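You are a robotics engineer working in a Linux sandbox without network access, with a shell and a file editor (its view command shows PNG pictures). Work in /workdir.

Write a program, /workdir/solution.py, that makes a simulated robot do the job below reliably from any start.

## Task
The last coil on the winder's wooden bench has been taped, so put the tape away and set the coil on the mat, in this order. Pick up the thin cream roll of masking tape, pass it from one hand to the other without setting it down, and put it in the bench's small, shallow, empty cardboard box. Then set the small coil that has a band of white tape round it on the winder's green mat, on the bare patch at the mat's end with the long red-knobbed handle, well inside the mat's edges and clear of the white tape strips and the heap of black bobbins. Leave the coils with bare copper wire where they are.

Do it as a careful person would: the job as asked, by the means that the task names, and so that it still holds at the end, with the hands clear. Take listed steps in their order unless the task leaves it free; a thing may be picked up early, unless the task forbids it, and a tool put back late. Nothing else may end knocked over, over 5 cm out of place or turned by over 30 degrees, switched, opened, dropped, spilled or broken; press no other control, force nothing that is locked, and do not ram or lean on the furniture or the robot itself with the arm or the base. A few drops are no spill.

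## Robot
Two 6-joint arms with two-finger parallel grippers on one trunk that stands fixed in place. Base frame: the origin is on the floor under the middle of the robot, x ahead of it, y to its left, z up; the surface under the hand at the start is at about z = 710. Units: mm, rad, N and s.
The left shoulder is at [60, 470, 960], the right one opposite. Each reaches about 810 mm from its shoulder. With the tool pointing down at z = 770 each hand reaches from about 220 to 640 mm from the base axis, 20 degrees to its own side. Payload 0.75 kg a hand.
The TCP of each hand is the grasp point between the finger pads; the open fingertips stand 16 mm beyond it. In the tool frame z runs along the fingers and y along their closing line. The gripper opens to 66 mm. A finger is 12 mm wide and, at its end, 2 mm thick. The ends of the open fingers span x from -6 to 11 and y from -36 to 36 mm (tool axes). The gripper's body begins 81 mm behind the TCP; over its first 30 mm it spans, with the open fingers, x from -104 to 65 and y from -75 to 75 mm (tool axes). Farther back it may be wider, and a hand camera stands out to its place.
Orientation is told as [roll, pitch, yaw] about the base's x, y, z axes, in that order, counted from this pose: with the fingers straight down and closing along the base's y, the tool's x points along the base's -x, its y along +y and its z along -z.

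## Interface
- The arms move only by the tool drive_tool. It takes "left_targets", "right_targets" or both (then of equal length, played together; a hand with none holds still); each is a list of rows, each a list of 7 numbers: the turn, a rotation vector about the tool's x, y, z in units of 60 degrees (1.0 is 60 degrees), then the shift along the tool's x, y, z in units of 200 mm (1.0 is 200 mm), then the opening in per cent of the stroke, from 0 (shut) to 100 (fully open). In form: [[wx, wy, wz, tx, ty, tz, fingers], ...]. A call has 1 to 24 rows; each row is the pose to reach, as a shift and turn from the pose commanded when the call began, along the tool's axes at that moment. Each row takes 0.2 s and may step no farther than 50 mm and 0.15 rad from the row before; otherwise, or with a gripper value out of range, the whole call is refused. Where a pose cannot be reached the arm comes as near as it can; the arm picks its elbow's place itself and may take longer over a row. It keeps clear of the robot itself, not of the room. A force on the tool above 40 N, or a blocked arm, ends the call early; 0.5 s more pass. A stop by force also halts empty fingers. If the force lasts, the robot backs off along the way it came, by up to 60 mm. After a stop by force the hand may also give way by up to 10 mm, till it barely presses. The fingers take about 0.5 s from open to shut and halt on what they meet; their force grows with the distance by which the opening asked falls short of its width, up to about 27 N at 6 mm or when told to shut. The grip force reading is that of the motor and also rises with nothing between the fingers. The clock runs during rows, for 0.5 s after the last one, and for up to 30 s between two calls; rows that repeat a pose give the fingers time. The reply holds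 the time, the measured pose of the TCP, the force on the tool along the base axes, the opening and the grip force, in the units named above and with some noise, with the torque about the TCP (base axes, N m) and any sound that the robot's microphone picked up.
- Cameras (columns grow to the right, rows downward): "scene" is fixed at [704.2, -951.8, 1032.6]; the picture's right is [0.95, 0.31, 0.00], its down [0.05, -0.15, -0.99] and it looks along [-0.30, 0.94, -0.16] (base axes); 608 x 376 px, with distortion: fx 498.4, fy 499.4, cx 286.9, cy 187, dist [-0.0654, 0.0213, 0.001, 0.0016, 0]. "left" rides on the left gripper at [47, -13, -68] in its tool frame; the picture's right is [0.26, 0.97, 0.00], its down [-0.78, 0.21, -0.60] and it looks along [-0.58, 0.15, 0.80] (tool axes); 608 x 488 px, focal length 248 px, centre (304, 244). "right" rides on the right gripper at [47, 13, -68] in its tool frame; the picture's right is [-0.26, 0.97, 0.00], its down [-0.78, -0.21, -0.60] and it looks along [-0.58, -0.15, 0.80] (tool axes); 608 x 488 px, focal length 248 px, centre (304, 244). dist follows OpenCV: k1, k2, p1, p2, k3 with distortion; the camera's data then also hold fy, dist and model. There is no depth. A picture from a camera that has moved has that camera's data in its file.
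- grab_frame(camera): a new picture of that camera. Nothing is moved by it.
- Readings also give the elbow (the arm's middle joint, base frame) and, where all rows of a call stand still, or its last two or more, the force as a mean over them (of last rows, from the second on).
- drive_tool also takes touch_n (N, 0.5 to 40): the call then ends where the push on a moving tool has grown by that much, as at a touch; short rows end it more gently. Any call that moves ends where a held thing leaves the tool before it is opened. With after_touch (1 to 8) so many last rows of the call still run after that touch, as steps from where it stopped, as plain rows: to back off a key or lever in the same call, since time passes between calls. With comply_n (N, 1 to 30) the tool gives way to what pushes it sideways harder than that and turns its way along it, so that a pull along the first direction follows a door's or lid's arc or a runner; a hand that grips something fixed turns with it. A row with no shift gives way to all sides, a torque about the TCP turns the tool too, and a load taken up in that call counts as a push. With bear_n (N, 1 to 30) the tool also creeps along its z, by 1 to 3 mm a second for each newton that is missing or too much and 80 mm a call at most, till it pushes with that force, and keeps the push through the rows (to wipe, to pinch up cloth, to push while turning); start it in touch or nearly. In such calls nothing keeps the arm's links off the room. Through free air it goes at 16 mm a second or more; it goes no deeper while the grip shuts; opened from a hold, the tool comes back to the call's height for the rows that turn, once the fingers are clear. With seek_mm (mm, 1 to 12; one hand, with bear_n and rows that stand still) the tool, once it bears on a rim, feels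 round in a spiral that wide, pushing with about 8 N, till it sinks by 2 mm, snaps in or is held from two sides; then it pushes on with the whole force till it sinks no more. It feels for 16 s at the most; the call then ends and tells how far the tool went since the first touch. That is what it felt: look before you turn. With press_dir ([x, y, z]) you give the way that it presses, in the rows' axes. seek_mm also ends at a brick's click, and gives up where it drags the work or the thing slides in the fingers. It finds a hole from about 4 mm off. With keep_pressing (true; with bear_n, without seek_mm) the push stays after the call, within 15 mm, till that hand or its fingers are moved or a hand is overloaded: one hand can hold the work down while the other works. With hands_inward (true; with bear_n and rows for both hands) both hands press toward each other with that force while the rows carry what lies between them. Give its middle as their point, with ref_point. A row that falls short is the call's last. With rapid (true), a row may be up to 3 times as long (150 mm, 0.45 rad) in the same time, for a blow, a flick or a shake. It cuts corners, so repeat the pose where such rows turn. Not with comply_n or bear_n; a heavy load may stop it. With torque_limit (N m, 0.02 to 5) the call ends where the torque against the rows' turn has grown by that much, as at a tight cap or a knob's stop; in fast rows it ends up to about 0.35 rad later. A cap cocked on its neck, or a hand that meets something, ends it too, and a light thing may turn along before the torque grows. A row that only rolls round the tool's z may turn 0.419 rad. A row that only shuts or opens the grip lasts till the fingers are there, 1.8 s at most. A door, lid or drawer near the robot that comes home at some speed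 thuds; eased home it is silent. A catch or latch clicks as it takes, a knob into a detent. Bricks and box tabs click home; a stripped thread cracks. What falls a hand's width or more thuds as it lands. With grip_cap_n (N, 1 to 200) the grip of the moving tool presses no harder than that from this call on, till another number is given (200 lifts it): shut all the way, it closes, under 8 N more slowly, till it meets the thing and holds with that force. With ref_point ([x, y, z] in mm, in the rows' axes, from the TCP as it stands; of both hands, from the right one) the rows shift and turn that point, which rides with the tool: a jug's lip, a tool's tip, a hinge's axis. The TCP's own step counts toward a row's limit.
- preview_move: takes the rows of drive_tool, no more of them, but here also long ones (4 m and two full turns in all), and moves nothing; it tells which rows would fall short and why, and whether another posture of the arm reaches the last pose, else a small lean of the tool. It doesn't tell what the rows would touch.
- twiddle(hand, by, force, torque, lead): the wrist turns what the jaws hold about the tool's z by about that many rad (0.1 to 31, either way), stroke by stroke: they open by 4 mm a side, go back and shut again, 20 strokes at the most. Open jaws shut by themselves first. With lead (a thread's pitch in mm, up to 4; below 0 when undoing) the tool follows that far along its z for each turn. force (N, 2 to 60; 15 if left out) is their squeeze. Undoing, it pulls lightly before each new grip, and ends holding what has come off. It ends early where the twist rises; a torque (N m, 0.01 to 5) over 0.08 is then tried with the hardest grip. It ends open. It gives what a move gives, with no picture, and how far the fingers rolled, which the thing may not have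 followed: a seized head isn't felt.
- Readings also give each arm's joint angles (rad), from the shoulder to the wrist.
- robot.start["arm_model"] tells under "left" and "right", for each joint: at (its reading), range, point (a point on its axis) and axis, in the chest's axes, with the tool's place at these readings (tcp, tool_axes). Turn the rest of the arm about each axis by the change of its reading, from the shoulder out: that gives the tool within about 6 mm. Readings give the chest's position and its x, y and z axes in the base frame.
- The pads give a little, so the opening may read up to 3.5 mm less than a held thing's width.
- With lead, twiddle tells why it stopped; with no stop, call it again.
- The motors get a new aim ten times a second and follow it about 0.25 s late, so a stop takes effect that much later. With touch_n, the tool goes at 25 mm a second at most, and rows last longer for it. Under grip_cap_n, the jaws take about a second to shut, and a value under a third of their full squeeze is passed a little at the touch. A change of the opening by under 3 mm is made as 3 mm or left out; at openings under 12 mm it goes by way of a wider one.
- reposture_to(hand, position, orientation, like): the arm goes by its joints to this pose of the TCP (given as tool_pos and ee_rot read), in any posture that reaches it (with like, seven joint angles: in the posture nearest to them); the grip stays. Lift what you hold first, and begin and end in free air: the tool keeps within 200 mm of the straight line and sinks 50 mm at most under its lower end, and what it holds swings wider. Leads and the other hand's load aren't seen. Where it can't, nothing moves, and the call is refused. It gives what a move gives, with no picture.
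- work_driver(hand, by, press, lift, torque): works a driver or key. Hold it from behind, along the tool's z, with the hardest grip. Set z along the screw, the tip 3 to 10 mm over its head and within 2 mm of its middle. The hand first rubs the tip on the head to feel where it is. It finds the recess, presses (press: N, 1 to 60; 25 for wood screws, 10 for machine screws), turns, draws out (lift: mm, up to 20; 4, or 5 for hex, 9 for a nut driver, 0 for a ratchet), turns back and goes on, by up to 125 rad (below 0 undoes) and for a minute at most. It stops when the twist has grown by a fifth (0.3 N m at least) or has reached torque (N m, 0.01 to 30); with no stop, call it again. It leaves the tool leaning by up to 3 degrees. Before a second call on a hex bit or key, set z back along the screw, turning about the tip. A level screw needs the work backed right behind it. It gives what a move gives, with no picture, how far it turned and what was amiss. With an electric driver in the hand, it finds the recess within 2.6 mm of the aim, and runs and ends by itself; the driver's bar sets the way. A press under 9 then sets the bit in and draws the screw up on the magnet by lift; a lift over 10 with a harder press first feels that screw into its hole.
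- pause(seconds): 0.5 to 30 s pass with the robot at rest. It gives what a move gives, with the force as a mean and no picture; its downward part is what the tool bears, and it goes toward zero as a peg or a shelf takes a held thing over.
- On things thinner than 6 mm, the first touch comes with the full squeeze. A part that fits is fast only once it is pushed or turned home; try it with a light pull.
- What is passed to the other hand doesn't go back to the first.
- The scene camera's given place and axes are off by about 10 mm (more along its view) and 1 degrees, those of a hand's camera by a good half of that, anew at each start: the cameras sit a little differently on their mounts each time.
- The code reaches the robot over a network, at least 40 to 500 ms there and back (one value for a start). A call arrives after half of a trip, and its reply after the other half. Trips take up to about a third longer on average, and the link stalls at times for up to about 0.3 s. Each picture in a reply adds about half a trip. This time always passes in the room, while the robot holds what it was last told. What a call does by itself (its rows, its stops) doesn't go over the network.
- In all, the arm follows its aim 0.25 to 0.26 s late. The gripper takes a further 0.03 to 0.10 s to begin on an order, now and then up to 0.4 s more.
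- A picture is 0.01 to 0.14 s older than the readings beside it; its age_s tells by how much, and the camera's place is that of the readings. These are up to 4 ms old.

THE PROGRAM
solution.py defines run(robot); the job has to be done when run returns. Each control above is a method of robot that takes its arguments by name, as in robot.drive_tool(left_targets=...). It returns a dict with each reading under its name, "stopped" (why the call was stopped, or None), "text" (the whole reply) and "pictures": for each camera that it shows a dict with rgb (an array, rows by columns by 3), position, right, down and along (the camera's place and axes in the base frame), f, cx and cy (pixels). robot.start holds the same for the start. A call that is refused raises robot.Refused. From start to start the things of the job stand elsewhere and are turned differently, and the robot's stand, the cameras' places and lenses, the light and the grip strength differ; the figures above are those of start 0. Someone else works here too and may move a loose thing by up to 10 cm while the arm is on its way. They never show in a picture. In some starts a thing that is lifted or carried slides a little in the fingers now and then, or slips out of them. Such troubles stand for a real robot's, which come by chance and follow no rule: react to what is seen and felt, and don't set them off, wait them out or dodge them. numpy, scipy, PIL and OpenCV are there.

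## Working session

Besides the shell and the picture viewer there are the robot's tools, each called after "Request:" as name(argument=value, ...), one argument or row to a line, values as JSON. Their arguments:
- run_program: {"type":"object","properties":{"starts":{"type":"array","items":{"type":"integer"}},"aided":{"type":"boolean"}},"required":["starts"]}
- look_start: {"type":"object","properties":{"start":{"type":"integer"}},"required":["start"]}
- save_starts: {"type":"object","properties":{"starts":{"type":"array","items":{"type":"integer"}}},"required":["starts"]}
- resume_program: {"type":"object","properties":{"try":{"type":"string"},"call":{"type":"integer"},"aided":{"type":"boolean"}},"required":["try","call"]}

Start 0 reads:
time: 0.0
left_tool_pos: [351.8, 39.0, 990.0]
left_ee_rot: [0.012, 0.009, -0.002]
left_contact_force: [0.7, -1.0, 0.2]
left_moment: [0.05, -0.02, 0.0]
left_grip_width: 66.0
left_finger_force: 0.0
left_joint angles: [0.976, 0.627, 0.0, 0.871, 0.002, 1.658, 0.972]
left_elbow: [185.9, 284.0, 1168.1]
right_tool_pos: [390.9, -449.8, 1053.3]
right_ee_rot: [0.0, 0.007, 0.002]
right_contact_force: [1.1, -0.1, 1.1]
right_moment: [-0.01, 0.05, -0.01]
right_grip_width: 66.0
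right_finger_force: 0.0
right_joint angles: [0.061, -0.087, 0.0, 1.695, 0.0, 1.543, 0.058]
right_elbow: [93.0, -468.2, 1264.0]
chest position: [-0.1, 0.2, 960.1]
chest axes: [[1.0, -0.0002, 0.0], [0.0002, 1.0, 0.0], [0.0, 0.0, 1.0]]
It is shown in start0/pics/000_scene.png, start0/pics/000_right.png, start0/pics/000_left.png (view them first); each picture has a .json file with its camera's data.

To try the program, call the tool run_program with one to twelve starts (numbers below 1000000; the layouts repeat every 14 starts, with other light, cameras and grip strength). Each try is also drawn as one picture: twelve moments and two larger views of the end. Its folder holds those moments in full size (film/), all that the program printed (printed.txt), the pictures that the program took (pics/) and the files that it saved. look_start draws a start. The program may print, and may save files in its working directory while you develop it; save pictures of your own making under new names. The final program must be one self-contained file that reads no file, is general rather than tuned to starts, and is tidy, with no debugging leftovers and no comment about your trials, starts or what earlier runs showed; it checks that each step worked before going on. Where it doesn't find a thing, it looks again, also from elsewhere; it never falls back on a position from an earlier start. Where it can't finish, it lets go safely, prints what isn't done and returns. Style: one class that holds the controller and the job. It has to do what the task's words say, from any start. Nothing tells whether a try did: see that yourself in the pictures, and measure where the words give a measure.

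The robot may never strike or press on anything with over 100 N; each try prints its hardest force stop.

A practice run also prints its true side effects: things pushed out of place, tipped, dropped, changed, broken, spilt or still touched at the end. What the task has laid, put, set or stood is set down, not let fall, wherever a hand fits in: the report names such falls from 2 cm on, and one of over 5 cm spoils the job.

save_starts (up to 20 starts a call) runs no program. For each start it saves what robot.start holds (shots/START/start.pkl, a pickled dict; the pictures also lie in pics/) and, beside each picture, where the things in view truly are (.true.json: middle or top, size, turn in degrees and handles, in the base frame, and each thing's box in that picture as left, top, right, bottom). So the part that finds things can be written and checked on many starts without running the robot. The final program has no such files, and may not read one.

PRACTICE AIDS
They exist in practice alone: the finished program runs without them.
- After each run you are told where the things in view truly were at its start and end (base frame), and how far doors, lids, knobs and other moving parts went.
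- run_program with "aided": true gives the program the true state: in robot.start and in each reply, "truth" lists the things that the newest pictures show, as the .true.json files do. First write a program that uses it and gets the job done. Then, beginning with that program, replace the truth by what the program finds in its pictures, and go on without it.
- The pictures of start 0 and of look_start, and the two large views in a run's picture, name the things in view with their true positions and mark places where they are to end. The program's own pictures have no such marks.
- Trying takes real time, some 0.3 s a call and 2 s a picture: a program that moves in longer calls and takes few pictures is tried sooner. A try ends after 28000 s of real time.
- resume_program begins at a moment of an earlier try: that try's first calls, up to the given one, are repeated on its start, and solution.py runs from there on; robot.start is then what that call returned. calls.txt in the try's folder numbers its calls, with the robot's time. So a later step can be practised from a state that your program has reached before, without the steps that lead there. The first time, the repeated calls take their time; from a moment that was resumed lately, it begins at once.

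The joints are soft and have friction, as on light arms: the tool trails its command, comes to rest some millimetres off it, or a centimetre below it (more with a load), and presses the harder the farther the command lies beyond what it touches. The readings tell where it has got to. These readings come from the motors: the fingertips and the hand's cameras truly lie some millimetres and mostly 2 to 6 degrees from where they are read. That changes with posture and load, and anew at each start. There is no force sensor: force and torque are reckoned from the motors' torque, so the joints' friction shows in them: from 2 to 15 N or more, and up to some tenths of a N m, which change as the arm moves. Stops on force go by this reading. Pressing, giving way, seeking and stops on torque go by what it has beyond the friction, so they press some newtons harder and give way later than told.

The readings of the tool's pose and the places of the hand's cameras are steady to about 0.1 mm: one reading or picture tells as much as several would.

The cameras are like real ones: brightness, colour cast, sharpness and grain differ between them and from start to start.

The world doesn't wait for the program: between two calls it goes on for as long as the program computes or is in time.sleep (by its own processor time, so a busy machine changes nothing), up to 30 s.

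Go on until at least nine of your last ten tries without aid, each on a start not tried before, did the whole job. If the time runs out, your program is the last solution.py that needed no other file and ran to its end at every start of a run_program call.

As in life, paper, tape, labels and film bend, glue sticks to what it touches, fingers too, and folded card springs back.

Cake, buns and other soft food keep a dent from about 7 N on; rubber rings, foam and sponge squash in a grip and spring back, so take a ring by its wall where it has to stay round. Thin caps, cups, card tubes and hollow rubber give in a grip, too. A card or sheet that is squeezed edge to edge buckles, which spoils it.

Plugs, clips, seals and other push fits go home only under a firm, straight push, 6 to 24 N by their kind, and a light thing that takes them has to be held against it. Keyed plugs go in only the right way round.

```bash
cd /workdir && ls -laR . | head -50 && cat start0/pics/*.json && nproc && python3 -c "import cv2, scipy, numpy; print(cv2.__version__, scipy.__version__, numpy.__version__)"
```

```text
.:
total 16
drwxr-xr-x  4 agent agent 4096 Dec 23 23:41 .
drwxr-xr-x 22 root  root  4096 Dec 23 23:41 ..
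drwxr-xr-x  2 agent agent 4096 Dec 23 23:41 pics
drwxr-xr-x  3 agent agent 4096 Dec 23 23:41 start0

./pics:
total 8
drwxr-xr-x 2 agent agent 4096 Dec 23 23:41 .
drwxr-xr-x 4 agent agent 4096 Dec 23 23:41 ..

./start0:
total 12
drwxr-xr-x 3 agent agent 4096 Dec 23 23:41 .
drwxr-xr-x 4 agent agent 4096 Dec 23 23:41 ..
drwxr-xr-x 2 agent agent 4096 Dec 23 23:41 pics

./start0/pics:
total 1228
drwxr-xr-x 2 agent agent   4096 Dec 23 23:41 .
drwxr-xr-x 3 agent agent   4096 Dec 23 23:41 ..
-rw-r--r-- 1 agent agent    195 Jan  1  1970 000_left.json
-rw-r--r-- 1 agent agent 475805 Jan  1  1970 000_left.png
-rw-r--r-- 1 agent agent    199 Jan  1  1970 000_right.json
-rw-r--r-- 1 agent agent 446460 Jan  1  1970 000_right.png
-rw-r--r-- 1 agent agent    273 Jan  1  1970 000_scene.json
-rw-r--r-- 1 agent agent 310334 Jan  1  1970 000_scene.png
{"position": [304.5, 26.0, 1058.8], "right": [-0.2538, 0.9672, 0.0145], "down": [0.7814, 0.1963, 0.5924], "along": [0.5701, 0.1617, -0.8055], "f": 247.8, "cx": 304.0, "cy": 244.0, "age_s": 0.045}{"position": [344.3, -436.8, 1120.3], "right": [0.2545, 0.9671, -0.0013], "down": [0.7803, -0.2045, 0.5911], "along": [0.5713, -0.1515, -0.8066], "f": 247.8, "cx": 304.0, "cy": 244.0, "age_s": 0.035}{"position": [704.2, -951.8, 1032.6], "right": [0.9515, 0.3077, 0.0], "down": [0.0501, -0.1548, -0.9867], "along": [-0.3036, 0.9388, -0.1627], "f": 498.4, "cx": 286.9, "cy": 187.0, "fy": 499.4, "dist": [-0.0654, 0.0213, 0.001, 0.0016, 0], "model": "radial", "age_s": 0.042}2
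4.12.0 1.16.1 2.3.5
```

View /workdir/start0/pics/000_scene.png

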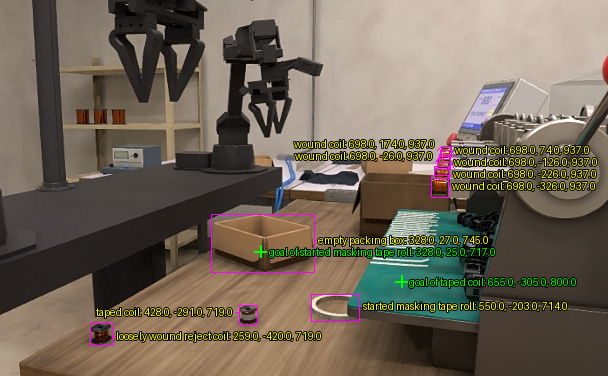

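View /workdir/start0/pics/000_right.png

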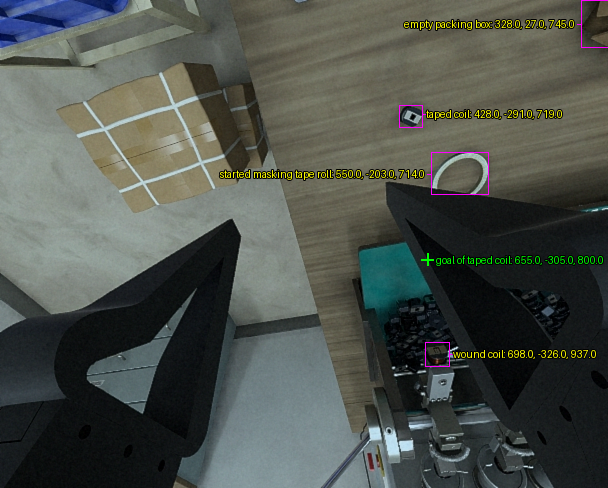

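View /workdir/start0/pics/000_left.png

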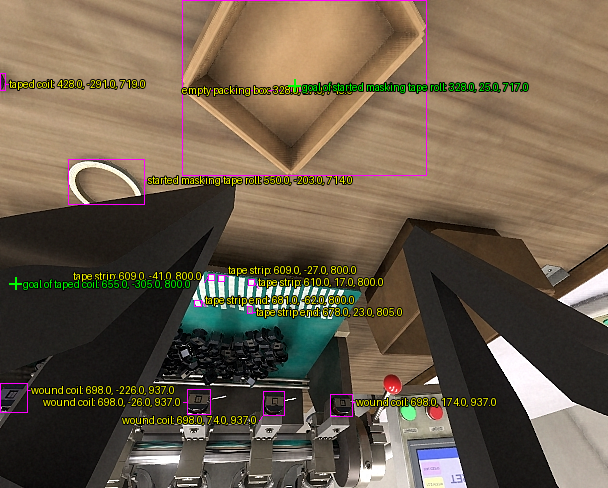

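Request:
save_starts(
  starts=[0,1,2,3,4,5,6,7,8,9,10,11,12,13],
)

```text
shots/0: start.pkl, pics/000_scene.true.json, pics/000_right.true.json, pics/000_left.true.json
shots/1: start.pkl, pics/000_scene.true.json, pics/000_right.true.json, pics/000_left.true.json
shots/2: start.pkl, pics/000_scene.true.json, pics/000_right.true.json, pics/000_left.true.json
shots/3: start.pkl, pics/000_scene.true.json, pics/000_right.true.json, pics/000_left.true.json
shots/4: start.pkl, pics/000_scene.true.json, pics/000_right.true.json, pics/000_left.true.json
shots/5: start.pkl, pics/000_scene.true.json, pics/000_right.true.json, pics/000_left.true.json
shots/6: start.pkl, pics/000_scene.true.json, pics/000_right.true.json, pics/000_left.true.json
shots/7: start.pkl, pics/000_scene.true.json, pics/000_right.true.json, pics/000_left.true.json
shots/8: start.pkl, pics/000_scene.true.json, pics/000_right.true.json, pics/000_left.true.json
shots/9: start.pkl, pics/000_scene.true.json, pics/000_right.true.json, pics/000_left.true.json
shots/10: start.pkl, pics/000_scene.true.json, pics/000_right.true.json, pics/000_left.true.json
shots/11: start.pkl, pics/000_scene.true.json, pics/000_right.true.json, pics/000_left.true.json
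shots/12: start.pkl, pics/000_scene.true.json, pics/000_right.true.json, pics/000_left.true.json
shots/13: start.pkl, pics/000_scene.true.json, pics/000_right.true.json, pics/000_left.true.json
```

```bash
cd /workdir && ls shots/0 shots/0/pics && for c in scene right left; do cat shots/0/pics/000_$c.true.json; echo; done; python3 -c "
import pickle,pprint
d=pickle.load(open('shots/0/start.pkl','rb'))
for k,v in d.items():
    if k=='pictures':
        for c,p in v.items(): print(c,{a:(b if a!='rgb' else b.shape) for a,b in p.items()})
    else: print(k,':',v)
"
```

```text
shots/0:
pics
start.pkl

shots/0/pics:
000_left.json
000_left.png
000_left.true.json
000_right.json
000_right.png
000_right.true.json
000_scene.json
000_scene.png
000_scene.true.json
{"time_s": 0.0, "things": [{"name": "started masking tape roll", "centre": [550.0, -203.0, 714.0], "size": [92.0, 92.0, 8.0], "yaw": -63.0, "tilt": 0, "foot_top_z": [710.0, 718.0], "box": [311, 294, 359, 321]}, {"name": "empty packing box", "centre": [328.0, 27.0, 745.0], "size": [193.0, 162.0, 70.0], "yaw": -28.0, "tilt": 0, "foot_top_z": [710.0, 780.0], "box": [211, 214, 314, 272]}, {"name": "taped coil", "centre": [428.0, -291.0, 719.0], "size": [26.0, 24.0, 19.0], "yaw": -122.0, "tilt": 0, "foot_top_z": [710.0, 729.0], "box": [239, 305, 257, 324]}, {"name": "green mat", "top": [655.0, -305.0, 800.0], "size": [160.0, 84.0], "yaw": -90.0}, {"name": "tape strip", "centre": [610.0, 17.0, 800.0], "size": [8.0, 12.0, 0.0], "yaw": -87.0, "tilt": 0, "foot_top_z": [800.0, 800.0]}, {"name": "tape strip", "centre": [609.0, -27.0, 800.0], "size": [8.0, 12.0, 0.0], "yaw": -86.0, "tilt": 0, "foot_top_z": [800.0, 800.0]}, {"name": "tape strip", "centre": [609.0, -41.0, 800.0], "size": [8.0, 13.0, 0.0], "yaw": -86.0, "tilt": 0, "foot_top_z":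 [800.0, 800.0]}, {"name": "wound coil", "centre": [698.0, -326.0, 937.0], "size": [26.0, 24.0, 19.0], "yaw": -90.0, "tilt": 90, "foot_top_z": [925.0, 949.0], "box": [431, 175, 448, 197]}, {"name": "wound coil", "centre": [698.0, 74.0, 937.0], "size": [26.0, 24.0, 19.0], "yaw": -90.0, "tilt": 90, "foot_top_z": [925.0, 949.0], "box": [440, 150, 451, 156]}, {"name": "wound coil", "centre": [698.0, -26.0, 937.0], "size": [26.0, 24.0, 19.0], "yaw": -90.0, "tilt": 90, "foot_top_z": [925.0, 949.0], "box": [439, 154, 450, 162]}, {"name": "loosely wound reject coil", "centre": [259.0, -420.0, 719.0], "size": [26.0, 24.0, 19.0], "yaw": -90.0, "tilt": 0, "foot_top_z": [710.0, 729.0], "box": [90, 323, 112, 345]}, {"name": "tape strip end", "centre": [678.0, 23.0, 805.0], "moves": "turns", "axis": [0.05, -1.0, 0.0], "pivot": [676.0, 20.0, 800.0], "now": 71.7, "shut_open": [0.0, 110.0]}, {"name": "wound coil", "centre": [698.0, 174.0, 937.0], "size": [26.0, 24.0, 19.0], "yaw": -90.0, "tilt": 90, "foot_top_z": [925.0, 949.0], "box": [441, 146, 451, 154]}, {"name": "wound coil", "centre": [698.0, -126.0, 937.0], "size": [26.0, 24.0, 19.0], "yaw": -90.0, "tilt": 90, "foot_top_z": [925.0, 949.0], "box": [437, 159, 450, 169]}, {"name": "tape strip end", "centre": [681.0, -62.0, 800.0], "moves": "turns", "axis": [0.07, -1.0, 0.0], "pivot": [673.0, -65.0, 800.0], "now": -0.0, "shut_open": [0.0, 110.0]}, {"name": "wound coil", "centre": [698.0, -226.0, 937.0], "size": [26.0, 24.0, 19.0], "yaw": -90.0, "tilt": 90, "foot_top_z": [925.0, 949.0], "box": [434, 166, 449, 178]}]}
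{"time_s": 0.0, "things": [{"name": "started masking tape roll", "centre": [550.0, -203.0, 714.0], "size": [92.0, 92.0, 8.0], "yaw": -63.0, "tilt": 0, "foot_top_z": [710.0, 718.0], "box": [431, 152, 488, 194]}, {"name": "empty packing box", "centre": [328.0, 27.0, 745.0], "size": [193.0, 162.0, 70.0], "yaw": -28.0, "tilt": 0, "foot_top_z": [710.0, 780.0], "box": [581, 0, 608, 47]}, {"name": "taped coil", "centre": [428.0, -291.0, 719.0], "size": [26.0, 24.0, 19.0], "yaw": -122.0, "tilt": 0, "foot_top_z": [710.0, 729.0], "box": [399, 105, 422, 127]}, {"name": "green mat", "top": [655.0, -305.0, 800.0], "size": [160.0, 84.0], "yaw": -90.0}, {"name": "tape strip", "centre": [610.0, 17.0, 800.0], "size": [8.0, 12.0, 0.0], "yaw": -87.0, "tilt": 0, "foot_top_z": [800.0, 800.0]}, {"name": "tape strip", "centre": [609.0, -27.0, 800.0], "size": [8.0, 12.0, 0.0], "yaw": -86.0, "tilt": 0, "foot_top_z": [800.0, 800.0]}, {"name": "tape strip", "centre": [609.0, -41.0, 800.0], "size": [8.0, 13.0, 0.0], "yaw": -86.0, "tilt": 0, "foot_top_z": [800.0, 800.0]}, {"name": "wound coil", "centre": [698.0, -326.0, 937.0], "size": [26.0, 24.0, 19.0], "yaw": -90.0, "tilt": 90, "foot_top_z": [925.0, 949.0], "box": [425, 342, 449, 366]}, {"name": "wound coil", "centre": [698.0, 74.0, 937.0], "size": [26.0, 24.0, 19.0], "yaw": -90.0, "tilt": 90, "foot_top_z": [925.0, 949.0]}, {"name": "wound coil", "centre": [698.0, -26.0, 937.0], "size": [26.0, 24.0, 19.0], "yaw": -90.0, "tilt": 90, "foot_top_z": [925.0, 949.0]}, {"name": "loosely wound reject coil", "centre": [259.0, -420.0, 719.0], "size": [26.0, 24.0, 19.0], "yaw": -90.0, "tilt": 0, "foot_top_z": [710.0, 729.0]}, {"name": "tape strip end", "centre": [678.0, 23.0, 805.0], "moves": "turns", "axis": [0.05, -1.0, 0.0], "pivot": [676.0, 20.0, 800.0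], "now": 71.7, "shut_open": [0.0, 110.0]}, {"name": "wound coil", "centre": [698.0, 174.0, 937.0], "size": [26.0, 24.0, 19.0], "yaw": -90.0, "tilt": 90, "foot_top_z": [925.0, 949.0]}, {"name": "wound coil", "centre": [698.0, -126.0, 937.0], "size": [26.0, 24.0, 19.0], "yaw": -90.0, "tilt": 90, "foot_top_z": [925.0, 949.0]}, {"name": "tape strip end", "centre": [681.0, -62.0, 800.0], "moves": "turns", "axis": [0.07, -1.0, 0.0], "pivot": [673.0, -65.0, 800.0], "now": -0.0, "shut_open": [0.0, 110.0]}, {"name": "wound coil", "centre": [698.0, -226.0, 937.0], "size": [26.0, 24.0, 19.0], "yaw": -90.0, "tilt": 90, "foot_top_z": [925.0, 949.0]}]}
{"time_s": 0.0, "things": [{"name": "started masking tape roll", "centre": [550.0, -203.0, 714.0], "size": [92.0, 92.0, 8.0], "yaw": -63.0, "tilt": 0, "foot_top_z": [710.0, 718.0], "box": [68, 159, 144, 204]}, {"name": "empty packing box", "centre": [328.0, 27.0, 745.0], "size": [193.0, 162.0, 70.0], "yaw": -28.0, "tilt": 0, "foot_top_z": [710.0, 780.0], "box": [182, 0, 426, 175]}, {"name": "taped coil", "centre": [428.0, -291.0, 719.0], "size": [26.0, 24.0, 19.0], "yaw": -122.0, "tilt": 0, "foot_top_z": [710.0, 729.0], "box": [0, 73, 5, 90]}, {"name": "green mat", "top": [655.0, -305.0, 800.0], "size": [160.0, 84.0], "yaw": -90.0}, {"name": "tape strip", "centre": [610.0, 17.0, 800.0], "size": [8.0, 12.0, 0.0], "yaw": -87.0, "tilt": 0, "foot_top_z": [800.0, 800.0], "box": [248, 279, 254, 285]}, {"name": "tape strip", "centre": [609.0, -27.0, 800.0], "size": [8.0, 12.0, 0.0], "yaw": -86.0, "tilt": 0, "foot_top_z": [800.0, 800.0], "box": [218, 275, 224, 281]}, {"name": "tape strip", "centre": [609.0, -41.0, 800.0], "size": [8.0, 13.0, 0.0], "yaw": -86.0, "tilt": 0, "foot_top_z": [800.0, 800.0], "box": [208, 274, 214, 280]}, {"name": "wound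 coil", "centre": [698.0, -326.0, 937.0], "size": [26.0, 24.0, 19.0], "yaw": -90.0, "tilt": 90, "foot_top_z": [925.0, 949.0]}, {"name": "wound coil", "centre": [698.0, 74.0, 937.0], "size": [26.0, 24.0, 19.0], "yaw": -90.0, "tilt": 90, "foot_top_z": [925.0, 949.0], "box": [263, 391, 284, 415]}, {"name": "wound coil", "centre": [698.0, -26.0, 937.0], "size": [26.0, 24.0, 19.0], "yaw": -90.0, "tilt": 90, "foot_top_z": [925.0, 949.0], "box": [187, 389, 210, 414]}, {"name": "loosely wound reject coil", "centre": [259.0, -420.0, 719.0], "size": [26.0, 24.0, 19.0], "yaw": -90.0, "tilt": 0, "foot_top_z": [710.0, 729.0]}, {"name": "tape strip end", "centre": [678.0, 23.0, 805.0], "moves": "turns", "axis": [0.05, -1.0, 0.0], "pivot": [676.0, 20.0, 800.0], "now": 71.7, "shut_open": [0.0, 110.0], "box": [247, 306, 252, 313]}, {"name": "wound coil", "centre": [698.0, 174.0, 937.0], "size": [26.0, 24.0, 19.0], "yaw": -90.0, "tilt": 90, "foot_top_z": [925.0, 949.0], "box": [330, 394, 352, 416]}, {"name": "wound coil", "centre": [698.0, -126.0, 937.0], "size": [26.0, 24.0, 19.0], "yaw": -90.0, "tilt": 90, "foot_top_z": [925.0, 949.0]}, {"name": "tape strip end", "centre": [681.0, -62.0, 800.0], "moves": "turns", "axis": [0.07, -1.0, 0.0], "pivot": [673.0, -65.0, 800.0], "now": -0.0, "shut_open": [0.0, 110.0], "box": [194, 300, 201, 306]}, {"name": "wound coil", "centre": [698.0, -226.0, 937.0], "size": [26.0, 24.0, 19.0], "yaw": -90.0, "tilt": 90, "foot_top_z": [925.0, 949.0], "box": [0, 383, 27, 412]}]}
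stopped : None
text : time: 0.0
left_tool_pos: [351.8, 39.0, 990.0]
left_ee_rot: [0.012, 0.009, -0.002]
left_contact_force: [0.7, -1.0, 0.2]
left_moment: [0.05, -0.02, 0.0]
left_grip_width: 66.0
left_finger_force: 0.0
left_joint angles: [0.976, 0.627, 0.0, 0.871, 0.002, 1.658, 0.972]
left_elbow: [185.9, 284.0, 1168.1]
right_tool_pos: [390.9, -449.8, 1053.3]
right_ee_rot: [0.0, 0.007, 0.002]
right_contact_force: [1.1, -0.1, 1.1]
right_moment: [-0.01, 0.05, -0.01]
right_grip_width: 66.0
right_finger_force: 0.0
right_joint angles: [0.061, -0.087, 0.0, 1.695, 0.0, 1.543, 0.058]
right_elbow: [93.0, -468.2, 1264.0]
chest position: [-0.1, 0.2, 960.1]
chest axes: [[1.0, -0.0002, 0.0], [0.0002, 1.0, 0.0], [0.0, 0.0, 1.0]]
time : 0.0
left_tool_pos : [351.8, 39.0, 990.0]
left_ee_rot : [0.012, 0.009, -0.002]
left_contact_force : [0.7, -1.0, 0.2]
left_moment : [0.05, -0.02, 0.0]
left_grip_width : 66.0
left_finger_force : 0.0
left_joint angles : [0.976, 0.627, 0.0, 0.871, 0.002, 1.658, 0.972]
left_elbow : [185.9, 284.0, 1168.1]
right_tool_pos : [390.9, -449.8, 1053.3]
right_ee_rot : [0.0, 0.007, 0.002]
right_contact_force : [1.1, -0.1, 1.1]
right_moment : [-0.01, 0.05, -0.01]
right_grip_width : 66.0
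right_finger_force : 0.0
right_joint angles : [0.061, -0.087, 0.0, 1.695, 0.0, 1.543, 0.058]
right_elbow : [93.0, -468.2, 1264.0]
chest position : [-0.1, 0.2, 960.1]
chest axes : [[1.0, -0.0002, 0.0], [0.0002, 1.0, 0.0], [0.0, 0.0, 1.0]]
scene {'position': array([ 704.2, -951.8, 1032.6]), 'right': array([0.9515, 0.3077, 0.    ]), 'down': array([ 0.0501, -0.1548, -0.9867]), 'along': array([-0.3036,  0.9388, -0.1627]), 'f': 498.4, 'cx': 286.9, 'cy': 187.0, 'fy': 499.4, 'dist': array([-0.0654,  0.0213,  0.001 ,  0.0016,  0.    ]), 'model': 'radial', 'age_s': 0.042, 'rgb': (376, 608, 3)}
right {'position': array([ 344.3, -436.8, 1120.3]), 'right': array([ 0.2545,  0.9671, -0.0013]), 'down': array([ 0.7803, -0.2045,  0.5911]), 'along': array([ 0.5713, -0.1515, -0.8066]), 'f': 247.8, 'cx': 304.0, 'cy': 244.0, 'age_s': 0.035, 'rgb': (488, 608, 3)}
left {'position': array([ 304.5,   26. , 1058.8]), 'right': array([-0.2538,  0.9672,  0.0145]), 'down': array([0.7814, 0.1963, 0.5924]), 'along': array([ 0.5701,  0.1617, -0.8055]), 'f': 247.8, 'cx': 304.0, 'cy': 244.0, 'age_s': 0.045, 'rgb': (488, 608, 3)}
arm_model : {'left': {'at': [0.97529, 0.62692, 0.0, 0.87162, 0.00122, 1.65859, 0.9725], 'range': [[-3.05433, 3.05433], [-1.81514, 1.22173], [0.0, 0.0], [0.03491, 3.10669], [-3.05433, 3.05433], [-1.8326, 2.19911], [-3.05433, 3.05433]], 'point': [[60.0, 470.0, -48.0], [60.0, 470.0, 0.0], [60.0, 470.0, 0.0], [185.8, 284.4, 208.0], [297.7, 119.2, 222.4], [353.7, 36.7, 229.6], [352.6, 38.0, 124.9]], 'axis': [[0.0, 0.0, -1.0], [0.8278, 0.561, 0.0], [0.0, 0.0, 0.0], [0.8278, 0.561, 0.0], [-0.5595, 0.8257, -0.0721], [0.8279, 0.5609, -0.0012], [0.0097, -0.0123, 0.9999]], 'slides': [False, False, False, False, False, False, False], 'tcp': [351.8, 39.1, 29.9], 'tool_axes': [[-1.0, 0.002, 0.009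], [0.0021, 0.9999, 0.0122], [-0.0089, 0.0123, -0.9999]]}, 'right': {'at': [0.06039, -0.08674, 0.0, 1.69437, 0.0007, 1.54252, 0.05812], 'range': [[-3.05433, 3.05433], [-1.81514, 1.22173], [0.0, 0.0], [0.03491, 3.10669], [-3.05433, 3.05433], [-1.8326, 2.19911], [-3.05433, 3.05433]], 'point': [[60.0, -470.0, -48.0], [60.0, -470.0, 0.0], [60.0, -470.0, 0.0], [93.3, -468.0, 304.0], [292.8, -455.9, 296.7], [392.5, -449.9, 293.0], [391.6, -449.9, 188.3]], 'axis': [[0.0, 0.0, 1.0], [-0.0604, 0.9982, 0.0], [0.0, 0.0, 0.0], [-0.0604, 0.9982, 0.0], [0.9975, 0.0603, -0.0367], [-0.0604, 0.9982, 0.0006], [-0.0084, 0.0001, -1.0]], 'slides': [False, False, False, False, False, False, False], 'tcp': [390.9, -449.9, 93.3], 'tool_axes': [[-1.0, -0.0015, 0.0076], [-0.0015, 1.0, 0.0001], [-0.0076, 0.0001, -1.0]]}}
```

```bash
cd /workdir && python3 -c "
import pickle,json
for s in range(14):
    d=pickle.load(open(f'shots/{s}/start.pkl','rb'))
    print('==',s,d['left_tool_pos'],d['left_ee_rot'],d['right_tool_pos'],d['right_ee_rot'],d['chest position'], d['pictures']['scene']['position'],d['pictures']['scene']['along'],d['pictures']['left']['f'],d['pictures']['right']['f'])
    T=json.load(open(f'shots/{s}/pics/000_scene.true.json'))['things']
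    for t in T:
        if t['name'] in('tape strip','tape strip end'): continue
        if t['name']=='wound coil' and t['centre'][1]>-250: continue
        print('   ',t['name'],t.get('centre',t.get('top')),t['size'],t['yaw'],t.get('tilt'))
"
python3 -c "
from PIL import Image
for c in ['scene','left','right']:
  for k in range(2):
    ims=[Image.open(f'/workdir/shots/{s}/pics/000_{c}.png') for s in range(k*7,k*7+7)]
    w,h=ims[0].size
    M=Image.new('RGB',(w*3,h*3))
    for i,im in enumerate(ims): M.paste(im,((i%3)*w,(i//3)*h))
    M.save(f'/workdir/pics/m_{c}{k}.png')
"
```

```text
== 0 [351.8, 39.0, 990.0] [0.012, 0.009, -0.002] [390.9, -449.8, 1053.3] [0.0, 0.007, 0.002] [-0.1, 0.2, 960.1] [ 704.2 -951.8 1032.6] [-0.3036  0.9388 -0.1627] 247.8 247.8
    started masking tape roll [550.0, -203.0, 714.0] [92.0, 92.0, 8.0] -63.0 0
    empty packing box [328.0, 27.0, 745.0] [193.0, 162.0, 70.0] -28.0 0
    taped coil [428.0, -291.0, 719.0] [26.0, 24.0, 19.0] -122.0 0
    green mat [655.0, -305.0, 800.0] [160.0, 84.0] -90.0 None
    wound coil [698.0, -326.0, 937.0] [26.0, 24.0, 19.0] -90.0 90
    loosely wound reject coil [259.0, -420.0, 719.0] [26.0, 24.0, 19.0] -90.0 0
== 1 [352.6, 21.9, 963.6] [0.012, 0.011, -0.002] [340.9, -242.7, 1032.3] [-0.005, 0.005, 0.0] [-0.1, -0.0, 960.0] [ 131.4 -814.4 1161. ] [ 0.3748  0.8663 -0.3301] 247.8 247.8
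    started masking tape roll [558.0, -154.0, 714.0] [92.0, 92.0, 8.0] 64.0 0
    empty packing box [372.0, 112.0, 745.0] [193.0, 162.0, 70.0] 98.0 0
    taped coil [512.0, -253.0, 719.0] [26.0, 24.0, 19.0] -85.0 0
    green mat [655.0, -255.0, 800.0] [160.0, 84.0] -90.0 NoneTraceback (most recent call last):
  File "<string>", line 10, in <module>
    print('   ',t['name'],t.get('centre',t.get('top')),t['size'],t['yaw'],t.get('tilt'))
                                                       ~^^^^^^^^
KeyError: 'size'
```

View /workdir/pics/m_scene0.png

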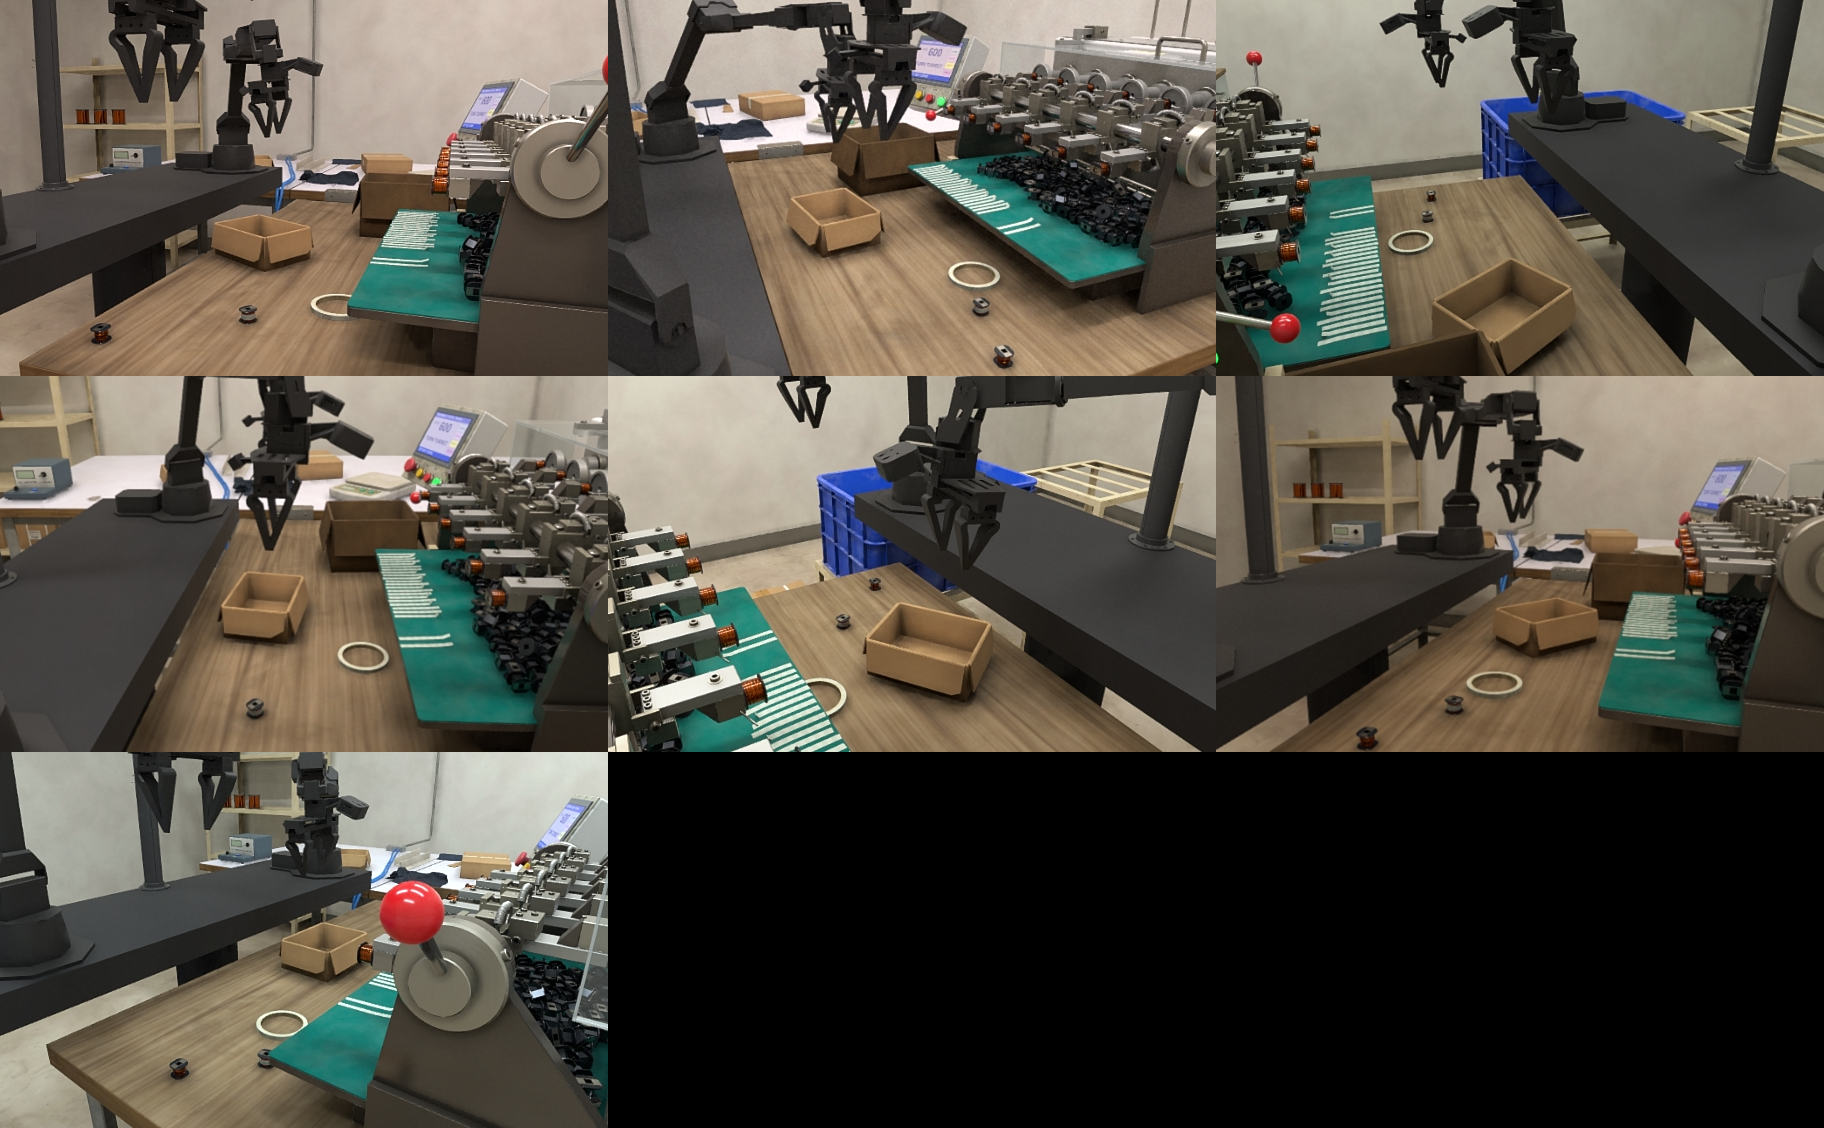

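View /workdir/pics/m_right0.png

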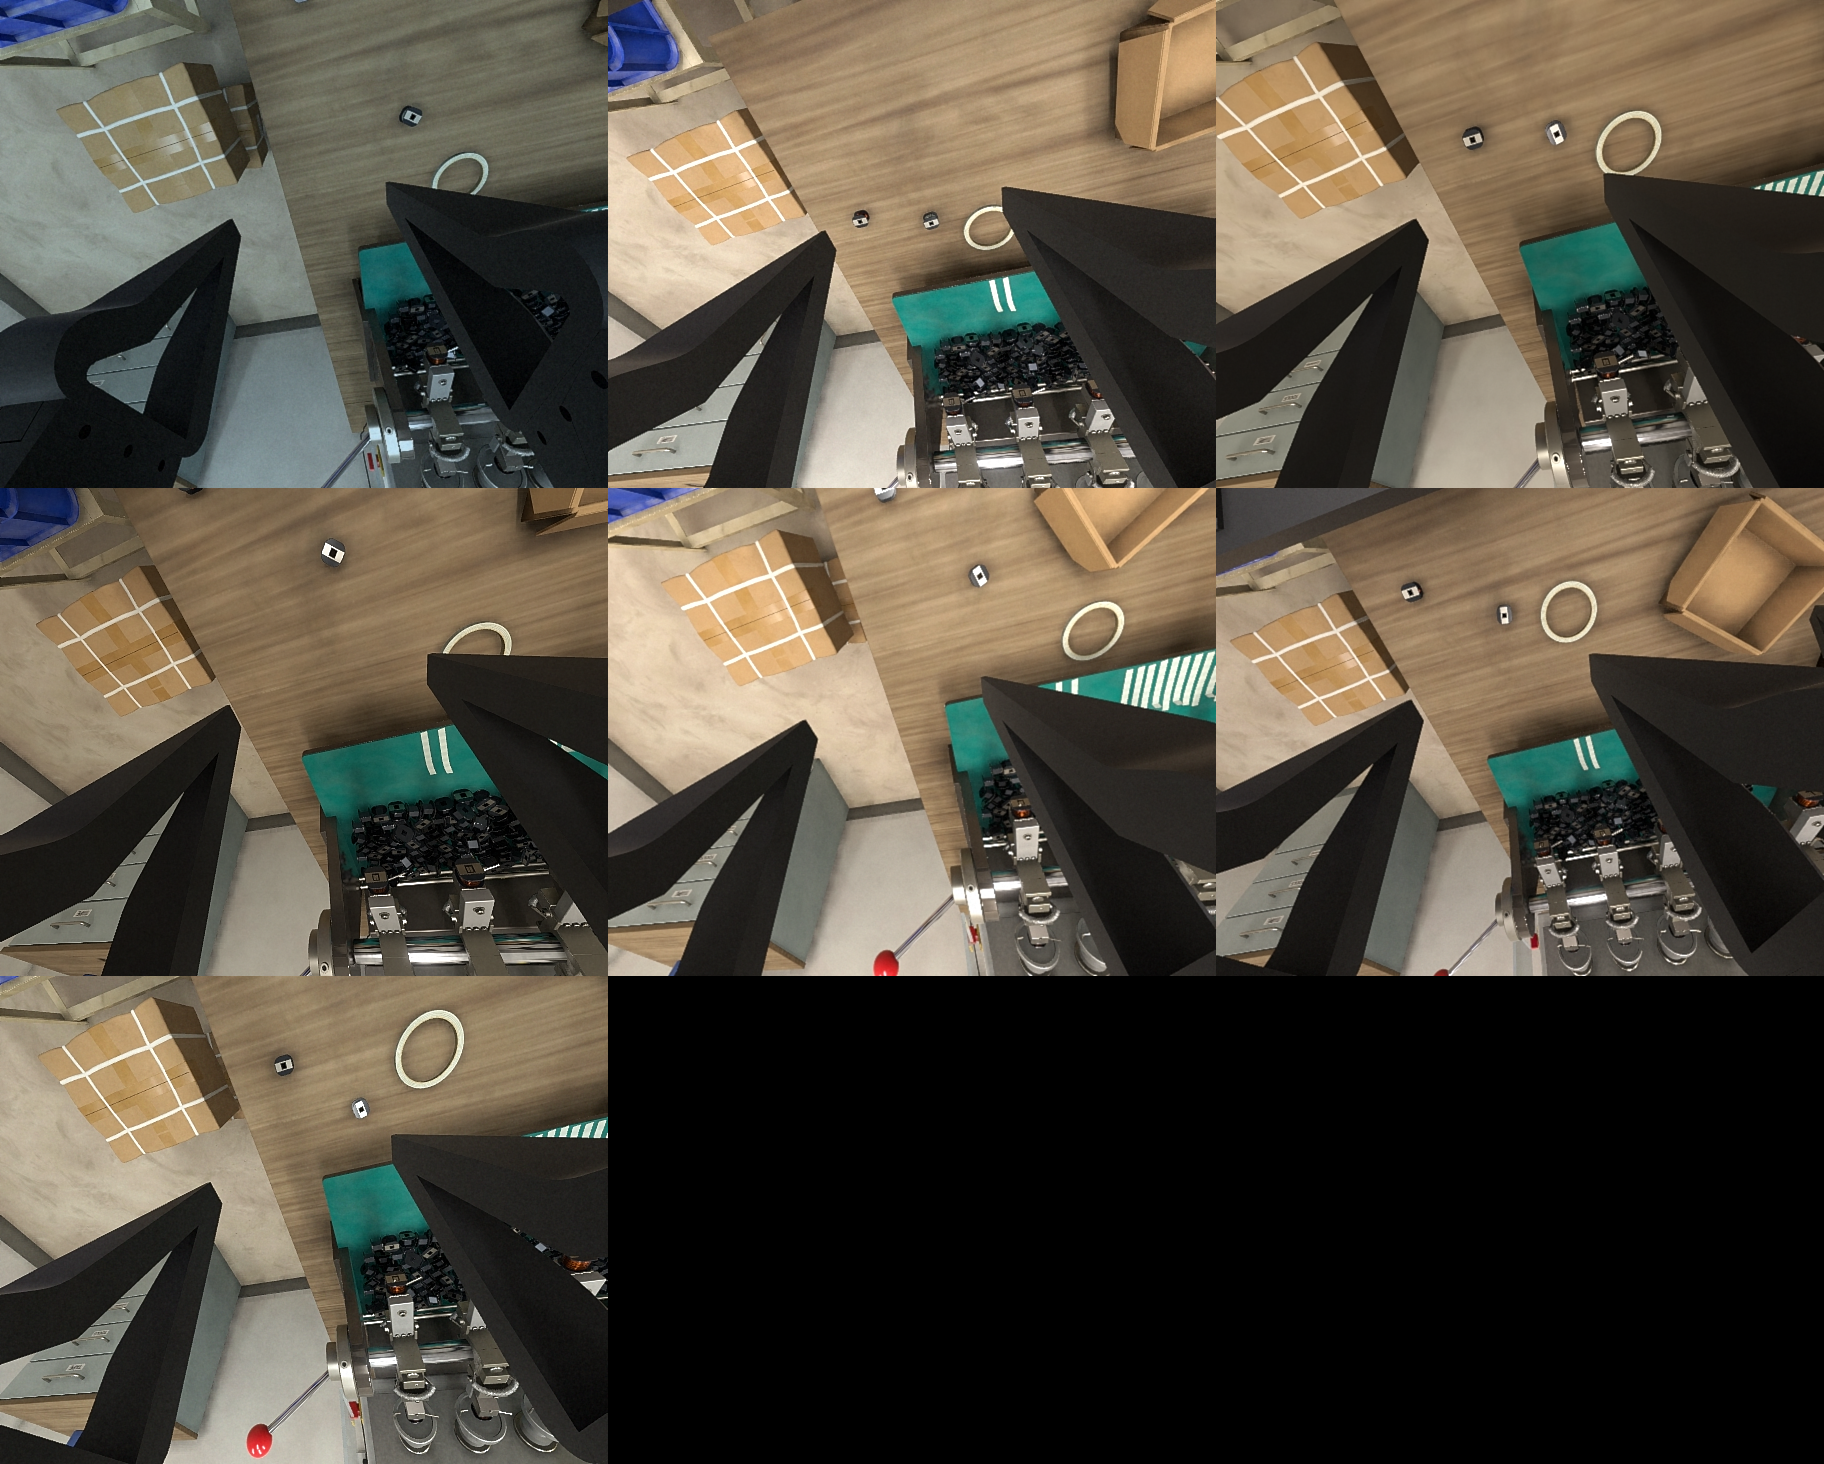

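```bash
cd /workdir && python3 -c "
import pickle,json
for s in range(14):
    d=pickle.load(open(f'shots/{s}/start.pkl','rb'))
    print('==',s,d['left_tool_pos'],d['left_ee_rot'],d['right_tool_pos'],d['right_ee_rot'],d['chest position'], d['pictures']['scene']['position'],d['pictures']['left']['f'],d['pictures']['right']['f'], d['arm_model']['right']['point'][0])
    T=json.load(open(f'shots/{s}/pics/000_scene.true.json'))['things']
    o=[]
    for t in T:
        if t['name'] in('tape strip','tape strip end'): continue
        if t['name']=='wound coil' and t['centre'][1]>-250: continue
        if 'size' not in t: continue
        o.append(f\"{t['name'][-12:]} {[int(x) for x in t.get('centre',t.get('top'))]} {t['yaw']}\")
    print('   ',' | '.join(o))
names={}
for s in range(14):
    for t in json.load(open(f'shots/{s}/pics/000_scene.true.json'))['things']:
        names.setdefault(t['name'],set()).add(str(t.get('size')))
        if 'size' not in t and t['name']!='tape strip end' and s==1: print(t)
print(names)
"
```

```text
== 0 [351.8, 39.0, 990.0] [0.012, 0.009, -0.002] [390.9, -449.8, 1053.3] [0.0, 0.007, 0.002] [-0.1, 0.2, 960.1] [ 704.2 -951.8 1032.6] 247.8 247.8 [60.0, -470.0, -48.0]
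    ng tape roll [550, -203, 714] -63.0 |  packing box [328, 27, 745] -28.0 | taped coil [428, -291, 719] -122.0 | green mat [655, -305, 800] -90.0 | wound coil [698, -326, 937] -90.0 |  reject coil [259, -420, 719] -90.0
== 1 [352.6, 21.9, 963.6] [0.012, 0.011, -0.002] [340.9, -242.7, 1032.3] [-0.005, 0.005, 0.0] [-0.1, -0.0, 960.0] [ 131.4 -814.4 1161. ] 247.8 247.8 [60.0, -470.0, -48.0]
    ng tape roll [558, -154, 714] 64.0 |  packing box [372, 112, 745] 98.0 | taped coil [512, -253, 719] -85.0 | green mat [655, -255, 800] -90.0
== 2 [337.7, 107.3, 1048.6] [0.011, 0.007, -0.002] [436.9, -269.8, 1018.6] [-0.005, 0.01, 0.0] [-0.2, -0.1, 960.2] [ 590.2  800.2 1222.5] 247.8 247.8 [60.0, -470.0, -48.0]
    ng tape roll [535, -112, 714] 73.0 |  packing box [425, 210, 745] 30.0 | taped coil [486, -210, 719] 12.0 | green mat [655, -205, 800] -90.0 |  reject coil [461, -320, 719] -90.0
== 3 [343.3, 85.8, 1036.9] [0.01, 0.009, -0.002] [362.6, -207.9, 1020.6] [-0.006, 0.009, 0.002] [-0.0, -0.1, 960.0] [ 422.  -812.9 1211.4] 247.8 247.8 [60.0, -470.0, -48.1]
    ng tape roll [503, -29, 714] -144.0 |  packing box [307, 104, 745] 82.0 | taped coil [325, -191, 719] -131.0 | green mat [605, -205, 800] -90.0
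== 4 [347.2, 69.4, 965.2] [0.009, 0.008, -0.001] [399.9, -312.0, 1090.9] [-0.007, 0.011, 0.0] [0.1, 0.2, 960.1] [ 710.1  521.2 1231.2] 247.8 247.8 [60.0, -470.0, -48.1]
    ng tape roll [518, -40, 714] 99.0 |  packing box [318, -30, 745] 125.0 | taped coil [392, -214, 719] 23.0 | green mat [605, -205, 800] -90.0
== 5 [347.8, 67.5, 987.4] [0.012, 0.007, -0.002] [300.5, -188.1, 1091.4] [-0.009, 0.007, 0.002] [0.0, -0.1, 960.0] [ 599.7 -800.1 1044.6] 247.8 247.8 [60.0, -470.0, -48.0]
    ng tape roll [356, -92, 714] 15.0 |  packing box [381, 162, 745] 52.0 | taped coil [328, -194, 719] 169.0 | green mat [605, -205, 800] -90.0
== 6 [353.9, -9.0, 963.2] [0.014, 0.009, -0.002] [412.3, -381.2, 1083.5] [-0.004, 0.011, 0.002] [0.0, 0.1, 959.9] [ 853.6 -771.2 1136. ] 247.8 247.8 [60.0, -470.0, -48.1]
    ng tape roll [431, -216, 714] 70.0 |  packing box [334, 77, 745] -91.0 | taped coil [481, -319, 719] -166.0 | green mat [605, -305, 800] -90.0
== 7 [285.6, 50.4, 1048.3] [0.013, 0.005, -0.002] [401.9, -323.8, 1049.6] [-0.005, 0.007, 0.001] [0.0, -0.0, 959.9] [  658.6 -1201.8  1132.9] 247.8 247.8 [60.0, -470.0, -48.1]
    ng tape roll [503, -91, 714] -75.0 |  packing box [295, -11, 745] 156.0 | taped coil [477, -187, 719] 167.0 | green mat [605, -205, 800] -90.0 |  reject coil [372, -320, 719] -90.0
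== 8 [288.3, 30.6, 1057.1] [0.012, 0.007, -0.002] [346.0, -405.4, 1024.8] [-0.004, 0.007, 0.002] [0.1, -0.0, 960.0] [ 638.2 -906.5 1032.7] 247.8 247.8 [60.0, -470.0, -48.0]
    ng tape roll [382, -224, 714] -155.0 |  packing box [371, 90, 745] 161.0 | taped coil [478, -316, 719] -5.0 | green mat [605, -305, 800] -90.0 |  reject coil [328, -420, 719] -90.0 | wound coil [648, -326, 937] -90.0
== 9 [354.4, -6.4, 964.6] [0.01, 0.003, 0.0] [397.8, -337.7, 1030.7] [-0.004, 0.007, 0.0] [-0.0, -0.2, 960.0] [ 179.7 -930.9 1090.2] 247.8 247.8 [60.0, -470.0, -48.0]
    ng tape roll [481, -97, 714] 1.0 |  packing box [285, -75, 745] 113.0 | taped coil [248, -242, 719] 50.0 | green mat [605, -255, 800] -90.0 | wound coil [648, -276, 937] -90.0
== 10 [340.5, 97.9, 1044.2] [0.01, 0.007, -0.002] [358.8, -289.8, 994.2] [-0.004, 0.007, 0.002] [-0.0, -0.2, 960.0] [ 147.3 -767.7 1172.3] 247.8 247.8 [60.0, -470.0, -48.1]
    ng tape roll [368, -81, 714] 112.0 |  packing box [408, 148, 745] 180.0 | taped coil [451, -224, 719] 136.0 | green mat [605, -205, 800] -90.0 |  reject coil [266, -320, 719] -90.0
== 11 [353.6, -16.2, 963.7] [0.012, 0.007, 0.0] [437.3, -403.7, 995.2] [-0.002, 0.012, 0.002] [0.0, -0.0, 960.1] [ 421.5 -946.6 1194.1] 247.8 247.8 [60.0, -470.0, -48.1]
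    ng tape roll [412, -226, 714] -159.0 |  packing box [283, -32, 745] -108.0 | taped coil [318, -228, 719] -157.0 | green mat [605, -255, 800] -90.0 | wound coil [648, -276, 937] -90.0
== 12 [348.1, 68.4, 1018.8] [0.012, 0.007, -0.002] [342.1, -350.1, 1036.2] [-0.004, 0.007, 0.002] [0.0, 0.1, 960.1] [ 927.7 -594.  1248.1] 247.8 247.8 [60.0, -470.0, -48.1]
    ng tape roll [406, -151, 714] 44.0 |  packing box [310, 126, 745] -151.0 | taped coil [360, -252, 719] 73.0 | green mat [605, -255, 800] -90.0
== 13 [348.5, 62.5, 990.4] [0.012, 0.009, -0.002] [382.4, -307.1, 1055.3] [-0.004, 0.011, 0.002] [-0.1, 0.0, 960.2] [ 823.9 -679.7 1208.5] 247.8 247.8 [60.0, -470.0, -48.1]
    ng tape roll [467, 40, 714] 122.0 |  packing box [296, -41, 745] -96.0 | taped coil [275, -212, 719] -65.0 | green mat [605, -205, 800] -90.0
{'name': 'tape strip length', 'centre': [619.0, 39.0, 800.0], 'moves': 'turns', 'axis': [0.06, -1.0, 0.0], 'pivot': [613.0, 39.0, 800.0], 'now': -0.1, 'shut_open': [0.0, 110.0]}
{'name': 'tape strip length', 'centre': [621.0, 10.0, 800.0], 'moves': 'turns', 'axis': [0.07, -1.0, 0.0], 'pivot': [615.0, 9.0, 800.0], 'now': -0.1, 'shut_open': [0.0, 110.0]}
{'name': 'tape strip length', 'centre': [619.0, -19.0, 800.0], 'moves': 'turns', 'axis': [0.07, -1.0, 0.0], 'pivot': [613.0, -19.0, 800.0], 'now': -0.1, 'shut_open': [0.0, 110.0]}
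{'started masking tape roll': {'[92.0, 92.0, 8.0]'}, 'empty packing box': {'[193.0, 162.0, 70.0]'}, 'taped coil': {'[26.0, 24.0, 19.0]'}, 'green mat': {'[160.0, 84.0]'}, 'tape strip': {'[8.0, 12.0, 0.0]', '[8.0, 13.0, 0.0]'}, 'wound coil': {'[26.0, 24.0, 19.0]'}, 'loosely wound reject coil': {'[26.0, 24.0, 19.0]'}, 'tape strip end': {'None'}, 'tape strip length': {'None'}}
```

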